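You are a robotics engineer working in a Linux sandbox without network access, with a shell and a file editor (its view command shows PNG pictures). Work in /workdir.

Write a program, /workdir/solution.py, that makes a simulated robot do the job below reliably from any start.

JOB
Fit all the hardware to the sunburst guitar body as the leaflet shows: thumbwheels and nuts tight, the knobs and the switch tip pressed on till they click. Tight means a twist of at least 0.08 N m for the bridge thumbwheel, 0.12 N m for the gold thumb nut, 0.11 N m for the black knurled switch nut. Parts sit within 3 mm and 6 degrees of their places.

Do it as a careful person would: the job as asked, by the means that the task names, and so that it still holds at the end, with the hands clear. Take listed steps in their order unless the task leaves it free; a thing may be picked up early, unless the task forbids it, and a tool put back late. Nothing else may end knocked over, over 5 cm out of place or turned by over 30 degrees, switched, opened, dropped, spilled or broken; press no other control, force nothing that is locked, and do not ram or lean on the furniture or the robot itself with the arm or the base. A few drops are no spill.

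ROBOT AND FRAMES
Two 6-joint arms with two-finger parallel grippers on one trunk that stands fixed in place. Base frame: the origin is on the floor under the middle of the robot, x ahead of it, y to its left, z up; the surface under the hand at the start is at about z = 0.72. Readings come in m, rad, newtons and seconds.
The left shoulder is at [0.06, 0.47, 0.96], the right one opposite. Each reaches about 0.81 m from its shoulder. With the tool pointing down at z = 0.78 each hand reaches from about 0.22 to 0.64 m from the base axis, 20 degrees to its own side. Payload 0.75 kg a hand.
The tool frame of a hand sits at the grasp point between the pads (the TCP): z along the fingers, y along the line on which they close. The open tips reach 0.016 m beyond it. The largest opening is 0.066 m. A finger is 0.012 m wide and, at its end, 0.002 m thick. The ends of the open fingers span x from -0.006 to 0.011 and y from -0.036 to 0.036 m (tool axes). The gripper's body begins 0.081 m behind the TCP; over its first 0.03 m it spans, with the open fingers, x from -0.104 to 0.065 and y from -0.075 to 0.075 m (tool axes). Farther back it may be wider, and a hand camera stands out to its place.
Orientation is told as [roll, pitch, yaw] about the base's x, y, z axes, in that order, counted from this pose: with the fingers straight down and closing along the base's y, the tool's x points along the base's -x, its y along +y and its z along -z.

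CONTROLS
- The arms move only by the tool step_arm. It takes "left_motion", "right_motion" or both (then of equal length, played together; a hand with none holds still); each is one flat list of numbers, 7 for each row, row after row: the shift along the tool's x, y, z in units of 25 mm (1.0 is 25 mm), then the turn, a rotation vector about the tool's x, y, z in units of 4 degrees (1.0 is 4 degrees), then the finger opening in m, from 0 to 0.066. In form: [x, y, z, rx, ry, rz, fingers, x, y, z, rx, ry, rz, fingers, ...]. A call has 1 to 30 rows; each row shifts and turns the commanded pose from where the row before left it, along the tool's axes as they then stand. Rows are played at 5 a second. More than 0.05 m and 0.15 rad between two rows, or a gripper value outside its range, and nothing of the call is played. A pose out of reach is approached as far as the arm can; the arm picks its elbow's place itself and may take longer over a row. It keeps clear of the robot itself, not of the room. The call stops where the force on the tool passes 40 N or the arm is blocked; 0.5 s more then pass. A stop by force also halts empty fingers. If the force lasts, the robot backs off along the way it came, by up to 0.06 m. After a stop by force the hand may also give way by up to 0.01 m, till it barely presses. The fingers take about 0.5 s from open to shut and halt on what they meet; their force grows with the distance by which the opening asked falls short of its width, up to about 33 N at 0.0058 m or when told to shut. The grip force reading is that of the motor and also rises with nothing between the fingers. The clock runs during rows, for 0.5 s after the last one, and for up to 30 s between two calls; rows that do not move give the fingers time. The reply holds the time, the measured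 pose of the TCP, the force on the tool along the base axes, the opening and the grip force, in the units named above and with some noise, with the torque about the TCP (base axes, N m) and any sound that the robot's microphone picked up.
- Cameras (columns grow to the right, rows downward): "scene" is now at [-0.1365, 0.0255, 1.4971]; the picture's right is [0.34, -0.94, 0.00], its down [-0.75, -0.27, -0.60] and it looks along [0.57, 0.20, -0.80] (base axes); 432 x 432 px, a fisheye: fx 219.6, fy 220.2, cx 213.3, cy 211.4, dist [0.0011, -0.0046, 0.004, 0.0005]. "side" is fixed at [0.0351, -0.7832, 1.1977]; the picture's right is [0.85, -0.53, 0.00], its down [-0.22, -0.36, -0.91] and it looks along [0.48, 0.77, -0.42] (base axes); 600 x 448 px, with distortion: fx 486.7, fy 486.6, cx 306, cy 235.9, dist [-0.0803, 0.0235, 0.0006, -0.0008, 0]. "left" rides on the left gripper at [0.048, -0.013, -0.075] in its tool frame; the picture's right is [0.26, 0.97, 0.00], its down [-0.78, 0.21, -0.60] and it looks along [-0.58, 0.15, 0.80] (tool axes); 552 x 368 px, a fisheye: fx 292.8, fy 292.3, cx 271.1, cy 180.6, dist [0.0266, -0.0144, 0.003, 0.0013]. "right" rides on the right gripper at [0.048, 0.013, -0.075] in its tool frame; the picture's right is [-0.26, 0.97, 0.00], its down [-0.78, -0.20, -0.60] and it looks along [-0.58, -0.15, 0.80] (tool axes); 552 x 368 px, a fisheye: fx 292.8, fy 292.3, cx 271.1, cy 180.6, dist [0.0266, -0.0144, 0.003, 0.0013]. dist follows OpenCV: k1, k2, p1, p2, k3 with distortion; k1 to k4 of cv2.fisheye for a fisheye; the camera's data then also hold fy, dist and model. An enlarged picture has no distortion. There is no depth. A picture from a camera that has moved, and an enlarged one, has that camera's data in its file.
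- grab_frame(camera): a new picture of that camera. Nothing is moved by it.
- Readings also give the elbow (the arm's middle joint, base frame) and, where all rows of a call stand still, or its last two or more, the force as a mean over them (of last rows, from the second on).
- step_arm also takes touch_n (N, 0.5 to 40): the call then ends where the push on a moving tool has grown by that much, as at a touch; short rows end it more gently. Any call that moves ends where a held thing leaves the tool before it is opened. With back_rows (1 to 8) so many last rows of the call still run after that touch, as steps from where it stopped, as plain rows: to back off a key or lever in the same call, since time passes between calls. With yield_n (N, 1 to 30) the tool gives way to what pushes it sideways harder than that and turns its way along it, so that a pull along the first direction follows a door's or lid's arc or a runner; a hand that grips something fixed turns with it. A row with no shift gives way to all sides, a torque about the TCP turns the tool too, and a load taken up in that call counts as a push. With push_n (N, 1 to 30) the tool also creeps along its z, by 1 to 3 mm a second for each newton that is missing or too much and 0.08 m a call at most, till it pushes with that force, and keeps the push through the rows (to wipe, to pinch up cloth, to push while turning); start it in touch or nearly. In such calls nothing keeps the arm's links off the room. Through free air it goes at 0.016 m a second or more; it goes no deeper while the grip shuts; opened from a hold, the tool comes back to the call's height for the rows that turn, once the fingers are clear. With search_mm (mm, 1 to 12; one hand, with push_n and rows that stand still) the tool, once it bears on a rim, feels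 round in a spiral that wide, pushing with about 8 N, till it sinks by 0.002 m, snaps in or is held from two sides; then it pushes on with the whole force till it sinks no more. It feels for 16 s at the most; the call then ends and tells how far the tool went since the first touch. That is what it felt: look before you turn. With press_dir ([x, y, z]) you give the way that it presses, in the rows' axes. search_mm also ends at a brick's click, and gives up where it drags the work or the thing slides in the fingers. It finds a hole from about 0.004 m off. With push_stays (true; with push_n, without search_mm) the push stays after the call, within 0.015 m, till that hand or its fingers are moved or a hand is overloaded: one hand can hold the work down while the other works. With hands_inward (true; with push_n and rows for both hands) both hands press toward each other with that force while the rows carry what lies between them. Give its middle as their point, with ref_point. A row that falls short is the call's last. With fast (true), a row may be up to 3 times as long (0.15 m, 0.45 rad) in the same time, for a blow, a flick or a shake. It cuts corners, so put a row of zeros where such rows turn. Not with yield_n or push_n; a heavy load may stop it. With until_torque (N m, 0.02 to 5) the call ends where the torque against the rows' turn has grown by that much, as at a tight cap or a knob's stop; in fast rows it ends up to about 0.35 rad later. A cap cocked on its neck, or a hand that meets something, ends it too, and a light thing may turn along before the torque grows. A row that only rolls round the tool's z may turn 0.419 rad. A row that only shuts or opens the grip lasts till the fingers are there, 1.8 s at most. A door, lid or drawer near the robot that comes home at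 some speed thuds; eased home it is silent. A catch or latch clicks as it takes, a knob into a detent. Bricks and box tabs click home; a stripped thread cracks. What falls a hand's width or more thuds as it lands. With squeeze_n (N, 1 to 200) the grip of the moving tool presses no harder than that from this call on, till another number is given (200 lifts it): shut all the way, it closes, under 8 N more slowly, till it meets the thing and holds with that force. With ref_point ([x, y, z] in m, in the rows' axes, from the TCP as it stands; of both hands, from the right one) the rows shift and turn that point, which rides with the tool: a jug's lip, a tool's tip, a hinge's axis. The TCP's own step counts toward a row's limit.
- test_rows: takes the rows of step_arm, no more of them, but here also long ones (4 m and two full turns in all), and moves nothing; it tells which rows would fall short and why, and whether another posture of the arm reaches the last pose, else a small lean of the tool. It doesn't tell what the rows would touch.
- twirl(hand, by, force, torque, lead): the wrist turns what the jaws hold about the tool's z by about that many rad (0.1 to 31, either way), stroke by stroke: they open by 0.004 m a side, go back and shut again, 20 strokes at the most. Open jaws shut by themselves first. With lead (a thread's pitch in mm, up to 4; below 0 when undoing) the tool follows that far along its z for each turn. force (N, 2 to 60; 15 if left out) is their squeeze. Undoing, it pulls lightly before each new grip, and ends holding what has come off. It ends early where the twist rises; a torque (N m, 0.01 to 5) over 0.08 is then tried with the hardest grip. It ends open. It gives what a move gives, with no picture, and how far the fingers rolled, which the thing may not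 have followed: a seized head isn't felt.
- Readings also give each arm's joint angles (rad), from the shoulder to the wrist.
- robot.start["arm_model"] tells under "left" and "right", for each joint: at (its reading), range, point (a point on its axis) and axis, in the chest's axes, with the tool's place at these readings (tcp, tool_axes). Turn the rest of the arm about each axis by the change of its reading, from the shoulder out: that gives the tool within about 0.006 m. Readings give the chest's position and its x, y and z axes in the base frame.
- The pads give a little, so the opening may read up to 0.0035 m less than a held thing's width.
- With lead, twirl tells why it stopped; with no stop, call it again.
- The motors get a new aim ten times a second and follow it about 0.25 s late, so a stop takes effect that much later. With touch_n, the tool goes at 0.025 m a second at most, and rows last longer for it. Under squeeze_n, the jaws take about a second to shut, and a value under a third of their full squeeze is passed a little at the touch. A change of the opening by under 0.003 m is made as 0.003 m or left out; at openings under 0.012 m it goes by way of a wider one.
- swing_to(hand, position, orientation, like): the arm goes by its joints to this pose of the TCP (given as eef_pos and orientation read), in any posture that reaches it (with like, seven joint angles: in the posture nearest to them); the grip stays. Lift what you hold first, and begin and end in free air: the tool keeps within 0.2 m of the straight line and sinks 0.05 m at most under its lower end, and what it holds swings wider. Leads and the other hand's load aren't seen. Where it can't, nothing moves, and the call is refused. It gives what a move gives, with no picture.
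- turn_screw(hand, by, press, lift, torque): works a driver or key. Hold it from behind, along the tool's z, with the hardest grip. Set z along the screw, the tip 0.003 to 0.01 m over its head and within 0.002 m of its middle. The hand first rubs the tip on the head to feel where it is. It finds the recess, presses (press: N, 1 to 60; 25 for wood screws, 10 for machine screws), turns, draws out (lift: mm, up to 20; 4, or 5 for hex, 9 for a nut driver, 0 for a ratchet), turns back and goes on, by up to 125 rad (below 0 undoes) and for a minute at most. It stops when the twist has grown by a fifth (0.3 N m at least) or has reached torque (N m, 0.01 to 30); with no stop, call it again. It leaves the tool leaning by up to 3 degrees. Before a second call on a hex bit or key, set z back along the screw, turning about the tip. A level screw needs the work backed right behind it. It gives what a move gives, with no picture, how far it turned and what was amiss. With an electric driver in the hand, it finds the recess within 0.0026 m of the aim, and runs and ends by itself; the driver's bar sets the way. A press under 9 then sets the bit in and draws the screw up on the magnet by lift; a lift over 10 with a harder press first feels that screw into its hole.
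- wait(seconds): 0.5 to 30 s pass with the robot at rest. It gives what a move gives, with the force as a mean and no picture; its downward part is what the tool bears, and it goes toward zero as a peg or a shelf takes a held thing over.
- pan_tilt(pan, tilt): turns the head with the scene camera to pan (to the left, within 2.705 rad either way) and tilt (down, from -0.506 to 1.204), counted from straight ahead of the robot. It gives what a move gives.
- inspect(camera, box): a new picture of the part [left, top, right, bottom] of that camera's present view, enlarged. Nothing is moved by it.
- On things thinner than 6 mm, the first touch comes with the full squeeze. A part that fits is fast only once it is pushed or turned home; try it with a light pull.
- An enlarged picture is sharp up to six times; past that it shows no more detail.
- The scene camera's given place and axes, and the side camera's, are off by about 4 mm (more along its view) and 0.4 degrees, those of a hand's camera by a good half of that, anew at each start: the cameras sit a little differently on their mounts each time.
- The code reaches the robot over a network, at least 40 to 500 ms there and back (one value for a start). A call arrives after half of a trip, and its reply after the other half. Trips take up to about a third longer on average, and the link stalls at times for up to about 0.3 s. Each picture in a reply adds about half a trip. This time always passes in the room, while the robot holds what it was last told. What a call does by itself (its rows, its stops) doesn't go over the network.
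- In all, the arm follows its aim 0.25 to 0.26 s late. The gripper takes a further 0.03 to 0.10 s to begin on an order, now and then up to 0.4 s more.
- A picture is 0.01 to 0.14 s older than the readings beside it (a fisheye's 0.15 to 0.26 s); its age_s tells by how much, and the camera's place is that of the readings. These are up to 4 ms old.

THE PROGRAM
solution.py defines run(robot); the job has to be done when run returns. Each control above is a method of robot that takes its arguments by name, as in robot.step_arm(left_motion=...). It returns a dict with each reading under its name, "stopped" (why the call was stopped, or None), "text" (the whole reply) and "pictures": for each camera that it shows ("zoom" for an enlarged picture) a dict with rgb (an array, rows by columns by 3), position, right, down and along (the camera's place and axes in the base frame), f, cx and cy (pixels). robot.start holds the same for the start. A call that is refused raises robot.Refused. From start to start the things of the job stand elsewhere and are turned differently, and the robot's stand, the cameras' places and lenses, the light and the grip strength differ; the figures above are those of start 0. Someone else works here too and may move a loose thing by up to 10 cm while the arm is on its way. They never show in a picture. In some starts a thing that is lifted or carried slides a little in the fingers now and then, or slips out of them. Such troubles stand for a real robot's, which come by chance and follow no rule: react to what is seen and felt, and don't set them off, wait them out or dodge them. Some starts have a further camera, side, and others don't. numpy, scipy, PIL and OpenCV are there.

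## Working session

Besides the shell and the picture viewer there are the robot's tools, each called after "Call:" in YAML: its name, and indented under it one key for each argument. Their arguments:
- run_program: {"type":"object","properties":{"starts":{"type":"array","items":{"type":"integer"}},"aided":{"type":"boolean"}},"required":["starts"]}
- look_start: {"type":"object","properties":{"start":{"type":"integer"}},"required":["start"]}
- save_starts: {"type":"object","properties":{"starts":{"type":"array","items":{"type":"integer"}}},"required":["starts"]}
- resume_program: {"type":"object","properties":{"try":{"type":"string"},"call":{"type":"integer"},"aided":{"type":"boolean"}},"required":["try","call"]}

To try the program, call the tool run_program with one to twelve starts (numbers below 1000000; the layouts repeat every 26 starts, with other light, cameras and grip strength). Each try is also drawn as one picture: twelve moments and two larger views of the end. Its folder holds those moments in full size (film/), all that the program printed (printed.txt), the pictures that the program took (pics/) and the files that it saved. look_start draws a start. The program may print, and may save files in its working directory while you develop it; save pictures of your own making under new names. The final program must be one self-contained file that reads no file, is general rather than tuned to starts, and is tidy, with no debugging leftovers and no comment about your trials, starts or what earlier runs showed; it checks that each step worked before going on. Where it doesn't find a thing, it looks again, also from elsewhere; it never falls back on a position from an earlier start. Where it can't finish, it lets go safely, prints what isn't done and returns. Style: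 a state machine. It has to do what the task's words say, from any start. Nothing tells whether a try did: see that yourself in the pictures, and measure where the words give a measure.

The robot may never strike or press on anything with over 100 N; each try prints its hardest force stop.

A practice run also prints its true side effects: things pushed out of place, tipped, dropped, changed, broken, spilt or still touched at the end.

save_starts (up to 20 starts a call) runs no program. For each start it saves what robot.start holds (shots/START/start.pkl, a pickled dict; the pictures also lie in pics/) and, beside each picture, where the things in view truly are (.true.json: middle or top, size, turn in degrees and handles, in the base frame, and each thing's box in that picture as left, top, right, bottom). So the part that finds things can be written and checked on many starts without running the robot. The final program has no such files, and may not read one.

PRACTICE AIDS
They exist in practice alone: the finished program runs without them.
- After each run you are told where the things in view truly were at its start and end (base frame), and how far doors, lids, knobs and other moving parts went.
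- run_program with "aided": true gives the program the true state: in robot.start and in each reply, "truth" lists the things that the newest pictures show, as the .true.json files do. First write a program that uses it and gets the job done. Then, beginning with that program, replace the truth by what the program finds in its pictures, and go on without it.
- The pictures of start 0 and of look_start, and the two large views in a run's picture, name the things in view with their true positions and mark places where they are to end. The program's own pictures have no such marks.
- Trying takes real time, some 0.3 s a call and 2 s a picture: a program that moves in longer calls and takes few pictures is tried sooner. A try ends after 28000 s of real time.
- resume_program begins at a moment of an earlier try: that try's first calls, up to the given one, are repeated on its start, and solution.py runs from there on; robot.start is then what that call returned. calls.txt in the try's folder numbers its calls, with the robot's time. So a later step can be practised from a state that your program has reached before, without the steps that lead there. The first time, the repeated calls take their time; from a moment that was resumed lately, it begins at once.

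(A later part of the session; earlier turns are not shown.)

View /tmp/m1.png

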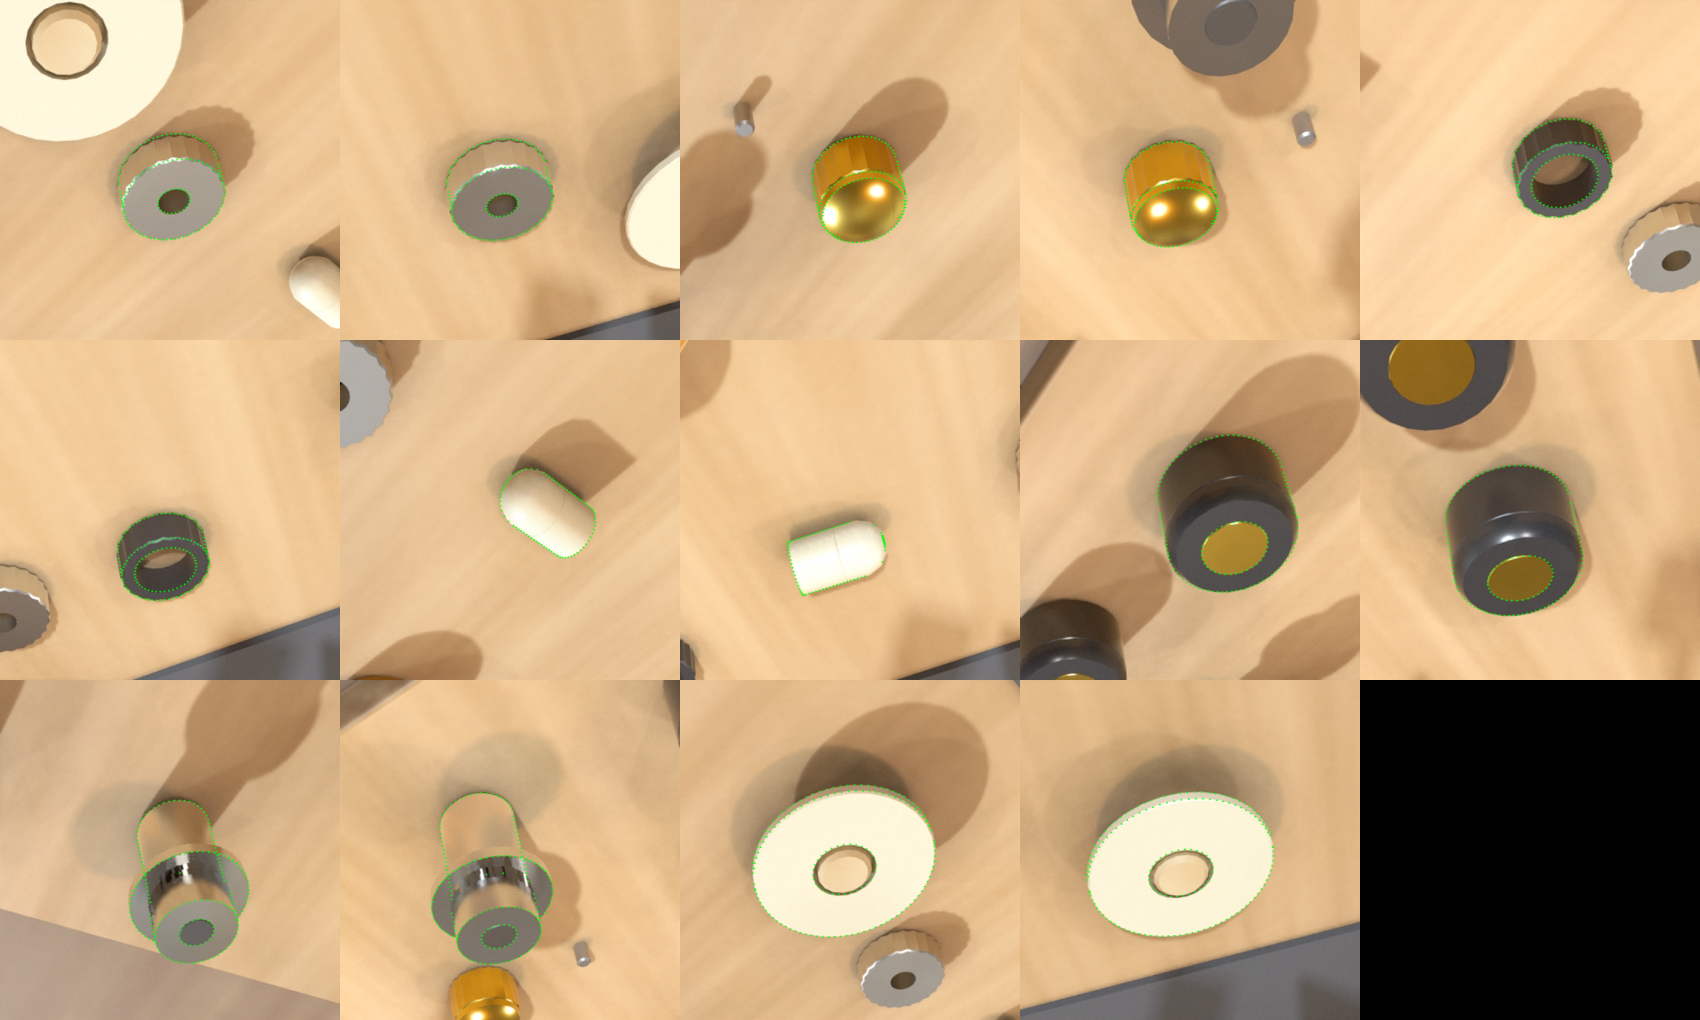

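View /tmp/m2.png

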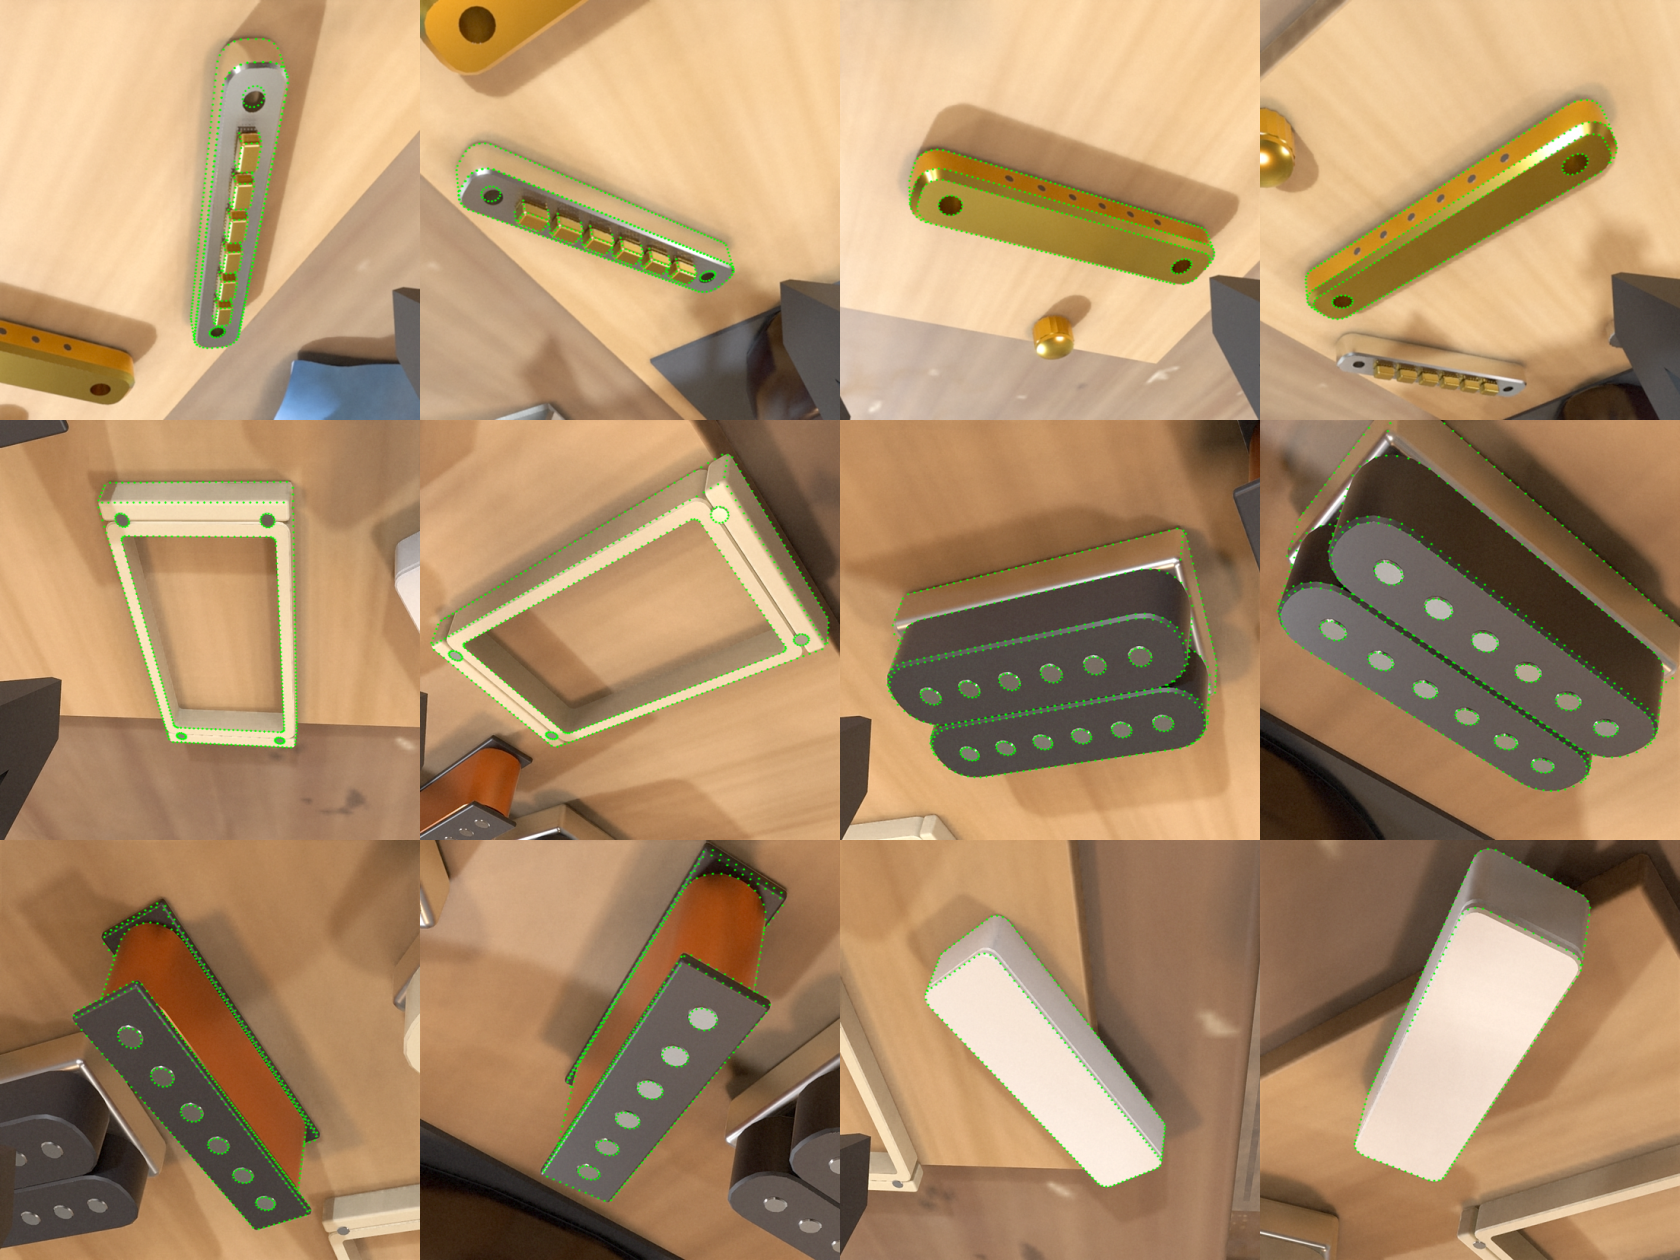

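```bash
cd /workdir; wc -l src/*.py; cat src/a_head.py src/b_geometry.py src/c_shape.py
```

```text
   10 src/a_head.py
  125 src/b_geometry.py
  178 src/c_shape.py
  260 src/d_models.py
  254 src/e_vision.py
  130 src/f_world.py
  111 src/g_arm.py
   74 src/i_survey.py
   34 src/y_debug.py
 1176 total
"""Fits the hardware to the sunburst guitar body, in the order of the leaflet."""
import math

import cv2
import numpy as np

cv2.setNumThreads(1)
MM = 0.001
DEG = math.pi / 180
UP = np.array([0.0, 0.0, 1.0])


# ---------------------------------------------------------------- geometry

def unit(v):
    return v / (np.linalg.norm(v, axis=-1, keepdims=True) + 1e-12)


def dot(a, b):
    return (a * b).sum(-1)


def wrap(angle, period=2 * math.pi):
    return (angle + period / 2) % period - period / 2


def rot(vector):
    return cv2.Rodrigues(np.array(vector, float))[0]


def rot_y(angle):
    c, s = math.cos(angle), math.sin(angle)
    return np.array([[c, 0, s], [0, 1, 0], [-s, 0, c]])


def rot_z(angle):
    c, s = math.cos(angle), math.sin(angle)
    return np.array([[c, -s, 0], [s, c, 0], [0, 0, 1]])


def rotvec(R):
    v = np.array([R[2, 1] - R[1, 2], R[0, 2] - R[2, 0], R[1, 0] - R[0, 1]]) / 2
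    s, c = math.sqrt(v @ v), (R[0, 0] + R[1, 1] + R[2, 2] - 1) / 2
    if c < -0.9:
        return cv2.Rodrigues(np.ascontiguousarray(R[:3, :3]))[0].ravel()
    return v * math.atan2(s, c) / s if s > 1e-12 else v


def pose(R=None, p=None):
    T = np.eye(4)
    if R is not None:
        T[:3, :3] = R
    if p is not None:
        T[:3, 3] = p
    return T


def shift(x=0.0, y=0.0, z=0.0):
    return pose(p=(x, y, z))


def inv(T):
    return pose(T[:3, :3].T, -T[:3, 3] @ T[:3, :3])


def carry(T, points):
    return points @ T[:3, :3].T + T[:3, 3]


def nudge(x):
    """The pose for a shift and a rotation vector."""
    return pose(rot(x[3:]), x[:3])


def apart(a, b):
    """Shift and rotation vector from pose a to pose b, in the frame they are given in."""
    return np.r_[b[:3, 3] - a[:3, 3], rotvec(b[:3, :3] @ a[:3, :3].T)]


def between(a, b, share):
    d = apart(a, b) * share
    return pose(rot(d[3:]) @ a[:3, :3], a[:3, 3] + d[:3])


def heading(T):
    return math.atan2(T[1, 0] - T[0, 1], T[0, 0] + T[1, 1])


def lean(T):
    return math.acos(min(1.0, max(-1.0, T[2, 2])))


def spread(shifts, turns):
    """A covariance from the standard deviations of three shifts (mm) and three turns (degrees)."""
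    return np.diag(np.r_[np.ones(3) * shifts * MM, np.ones(3) * turns * DEG] ** 2)


class Chain:
    """Closed-form kinematics of one arm: waist, shoulder, elbow and a three-axis wrist."""

    def __init__(self, model, chest):
        joints = [0, 1, 3, 4, 5, 6]
        points = np.array(model["point"])[joints] + chest
        self.shoulder = points[1]
        self.upper = np.linalg.norm(points[2] - points[1])
        self.fore = np.linalg.norm(points[4] - points[2])
        self.hand = np.linalg.norm(np.array(model["tcp"]) + chest - points[4])
        self.kink = math.atan2(0.05955, 0.3)
        self.range = np.array(model["range"])[joints]

    def forward(self, q):
        waist, a, b = rot_z(q[0]), q[1] + self.kink, q[1] + q[2]
        wrist = waist @ (self.upper * math.sin(a) + self.fore * math.sin(b), 0,
                         self.upper * math.cos(a) + self.fore * math.cos(b))
        R = waist @ rot_y(b) @ rot_z(q[3]) @ rot_y(q[4]) @ rot_z(q[5])
        return pose(R, self.shoulder + wrist + self.hand * R[:, 2])

    def stretch(self, T):
        """Distance from the shoulder to the wrist for a pose of the tool."""
        return np.linalg.norm(T[:3, 3] - self.hand * T[:3, 2] - self.shoulder)

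    def inverse(self, T):
        """Joint angles for a pose of the tool; beyond its reach the arm is stretched."""
        x, y, z = T[:3, 3] - self.hand * T[:3, 2] - self.shoulder
        out, waist = math.hypot(x, y), math.atan2(y, x)
        cosine = (out * out + z * z - self.upper ** 2 - self.fore ** 2) / (2 * self.upper * self.fore)
        bend = math.acos(min(0.9999, max(-1.0, cosine)))
        a = math.atan2(out, z) - math.atan2(self.fore * math.sin(bend), self.upper + self.fore * math.cos(bend))
        M = (rot_z(waist) @ rot_y(a + bend)).T @ T[:3, :3]
        return np.array([waist, a - self.kink, bend + self.kink, math.atan2(M[1, 2], M[0, 2]),
                         lean(M), math.atan2(M[2, 1], -M[2, 0])])

    def jacobian(self, q):
        here = self.forward(q)
        return np.array([apart(here, self.forward(q + e)) for e in np.eye(6) * 1e-5]).T / 1e-5


# ---------------------------------------------------------------- shapes

def box_core(half_x, half_y, at=(0, 0)):
    half = np.maximum((half_x, half_y), 0.001)
    return np.array([(1, -1), (1, 1), (-1, 1), (-1, -1)]) * half + at


def polygon_core(radius, sides, at=(0, 0), turn=0.0):
    a = turn + np.arange(sides) * 2 * math.pi / sides
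    return np.c_[np.cos(a), np.sin(a)] * radius + at


def side_normals(core):
    side = unit(np.roll(core, -1, 0) - core)
    return np.c_[side[:, 1], -side[:, 0]]


def outline(core, corner, step):
    """Points, outward normals and lengths along a convex polygon that is grown by a radius."""
    normals, rows = side_normals(core), []
    for before, normal, a, b in zip(np.roll(normals, 1, 0), normals, core, np.roll(core, -1, 0)):
        first = math.atan2(before[1], before[0])
        sweep = wrap(math.atan2(normal[1], normal[0]) - first)
        if corner > 0.6:
            count = max(round(corner * sweep / step), round(sweep / 0.4), 1)
            for angle in first + (np.arange(count) + 0.5) / count * sweep:
                n = np.array([math.cos(angle), math.sin(angle)])
                rows.append(np.r_[a + corner * n, n, corner * sweep / count])
        length = np.linalg.norm(b - a)
        count = round(length / step)
        rows += [np.r_[a + (b - a) * (i + 0.5) / count + corner * normal, normal, length / count]
                 for i in range(count)]
    return np.array(rows)


class Shape:
    """A rigid thing: the edges that pictures show, convex solids, and coloured patches.

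    It is described in mm and kept in m. An edge sample holds its point, tangent, the normals of the
    faces on both sides, the radius that rounds it, its length, and the colour step across it if known.
    """

    def __init__(self, step=1.0):
        self.step = step
        self.edges = np.zeros((0, 17))
        self.patches = np.zeros((0, 8))
        self.solids = []

    def add_edges(self, points, tangents, a, b, radius, length, contrast):
        rows = np.zeros((len(points), 17))
        rows[:, 0:3], rows[:, 3:6], rows[:, 6:9], rows[:, 9:12] = points * MM, tangents, a, b
        rows[:, 12], rows[:, 13], rows[:, 14:] = radius * MM, length * MM, contrast
        self.edges = np.vstack([self.edges, rows])

    def line(self, start, end, a, b, radius=0.0, contrast=0.0):
        start, end = np.array(start, float), np.array(end, float)
        length = np.linalg.norm(end - start)
        count = max(1, round(length / self.step))
        points = start + (end - start) * (np.arange(count)[:, None] + 0.5) / count
        self.add_edges(points, unit(end - start), unit(np.array(a, float)), unit(np.array(b, float)),
                       radius, length / count, contrast)

    def rim(self, path, z, facing=1, radius=0.0, flat=False, contrast=0.0):
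        """A level edge along an outline: of an upper (1) or lower (-1) face, or drawn flat on it."""
        out = np.c_[path[:, 2:4], np.zeros(len(path))]
        points = np.c_[path[:, :2], np.full(len(path), z - facing * radius)] - radius * out
        self.add_edges(points, np.cross(out, UP), facing * UP, facing * UP if flat else out,
                       radius, path[:, 4], contrast)

    def mark(self, core, corner, z, contrast=0.0, facing=1):
        self.rim(outline(core, corner, self.step), z, facing, flat=True, contrast=contrast)

    def circle(self, radius, z, at=(0, 0), contrast=0.0, facing=1):
        self.mark(box_core(0, 0, at), radius, z, contrast, facing)

    def solid(self, core, corner, low, high):
        normals = side_normals(core)
        if corner > 0.6:
            normals = polygon_core(1, 16 if corner > 4 else 8)
        reach = (core @ normals.T).max(0) + corner * math.cos(math.pi / len(normals))
        planes = np.vstack([np.c_[normals, np.zeros(len(normals)), reach], (0, 0, 1, high), (0, 0, -1, -low)])
        self.solids.append(planes * (1, 1, 1, MM))

    def paint(self, points, normals, area, colour):
        rows = np.zeros((len(points), 8))
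        rows[:, :3], rows[:, 3:6], rows[:, 6], rows[:, 7] = points * MM, normals, area * MM ** 2, colour
        self.patches = np.vstack([self.patches, rows])

    def paint_level(self, core, corner, z, colour, hole=None, facing=1):
        """Patches on a level face, without those in a hole given as core and corner."""
        pitch = 1.6 * self.step
        low, high = core.min(0) - corner, core.max(0) + corner
        count = np.maximum(np.round((high - low) / pitch), 1)
        cell = (high - low) / count
        grid = low + (np.indices(count.astype(int)).reshape(2, -1).T + 0.5) * cell
        keep = self.covers(core, corner, grid)
        if hole:
            keep &= ~self.covers(*hole, grid)
        self.paint(np.c_[grid[keep], np.full(keep.sum(), z)], facing * UP, cell.prod(), colour)

    @staticmethod
    def covers(core, corner, points):
        normals = np.vstack([side_normals(core), polygon_core(1, 16)])
        return (points @ normals.T < (core @ normals.T).max(0) + corner).all(1)

    def prism(self, core, corner, low, high, side=None, top=None, rounding=0.0, chamfer=0.0, foot=True, hole=None):
        """An upright prism with the colours of its side and top; its upper rim is rounded or chamfered."""
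        path, shoulder = outline(core, corner, self.step), high - rounding - chamfer
        if chamfer:
            for size, z, upper in ((corner, shoulder, False), (corner - chamfer, high, True)):
                bevel = outline(core, size, self.step)
                out = np.c_[bevel[:, 2:4], np.zeros(len(bevel))]
                self.add_edges(np.c_[bevel[:, :2], np.full(len(bevel), z)], np.cross(out, UP), unit(out + UP),
                               UP if upper else out, 0, bevel[:, 4], 0)
        else:
            self.rim(path, high, 1, rounding)
        if foot:
            self.rim(path, low, -1)
        normals = np.c_[side_normals(core), np.zeros(len(core))]
        for point, a, b in zip(core, np.roll(normals, 1, 0), normals):
            if shoulder - low > 1.2:
                self.line((*point, low), (*point, shoulder), a, b, corner)
        self.solid(core, corner, low, shoulder)
        if shoulder < high - 0.5:
            self.solid(core, corner - chamfer - 0.35 * rounding, shoulder, high - 0.3 * rounding)
        if side is not None:
            path = outline(core, corner, 1.6 * self.step)
            count = max(1, round((high - low) / (1.6 * self.step)))
            for z in low + (np.arange(count) + 0.5) / count * (high - low - 0.4 * rounding):
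                self.paint(np.c_[path[:, :2], np.full(len(path), z)], np.c_[path[:, 2:4], 0 * path[:, 0]],
                           path[:, 4] * (high - low) / count, side)
        if top is not None:
            self.paint_level(core, corner - 0.4 * rounding, high, top, hole)

    def cylinder(self, radius, low, high, side=None, top=None, at=(0, 0), **options):
        self.prism(box_core(0, 0, at), radius, low, high, side, top, **options)

    def block(self, half_x, half_y, corner, low, high, side=None, top=None, at=(0, 0), **options):
        self.prism(box_core(half_x - corner, half_y - corner, at), corner, low, high, side, top, **options)


class Solids:
    """Convex solids gathered in one frame, to test points and lines of sight against."""

    def __init__(self):
        self.planes, self.starts = np.zeros((0, 4)), []

    def add(self, solids, T, margin=0.0):
        for planes in solids:
            normals = planes[:, :3] @ T[:3, :3].T
            self.starts.append(len(self.planes))
            self.planes = np.vstack([self.planes, np.c_[normals, planes[:, 3] + normals @ T[:3, 3] + margin]])
        return self

    def joined(self, other):
        both = Solids()
        both.planes = np.vstack([self.planes, other.planes])
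        both.starts = self.starts + [start + len(self.planes) for start in other.starts]
        return both

    def distance(self, points):
        """A lower bound of each point's distance from the solids, negative inside them."""
        if not self.starts:
            return np.ones(len(points))
        return np.maximum.reduceat(points @ self.planes[:, :3].T - self.planes[:, 3], self.starts, 1).min(1)

    def hide(self, points):
        """Which points are hidden from the origin."""
        if not self.starts or not len(points):
            return np.zeros(len(points), bool)
        planes = self.planes.astype(np.float32)
        along = points.astype(np.float32) @ planes[:, :3].T
        cut = planes[:, 3] / np.where(along == 0, 1e-12, along)
        enter = np.maximum.reduceat(np.where(along < 0, cut, 0), self.starts, 1)
        leave = np.minimum.reduceat(np.where(along >= 0, cut, 1), self.starts, 1)
        return (enter < np.minimum(leave, 1 - 0.3 * MM / np.linalg.norm(points, axis=1)[:, None])).any(1)
```

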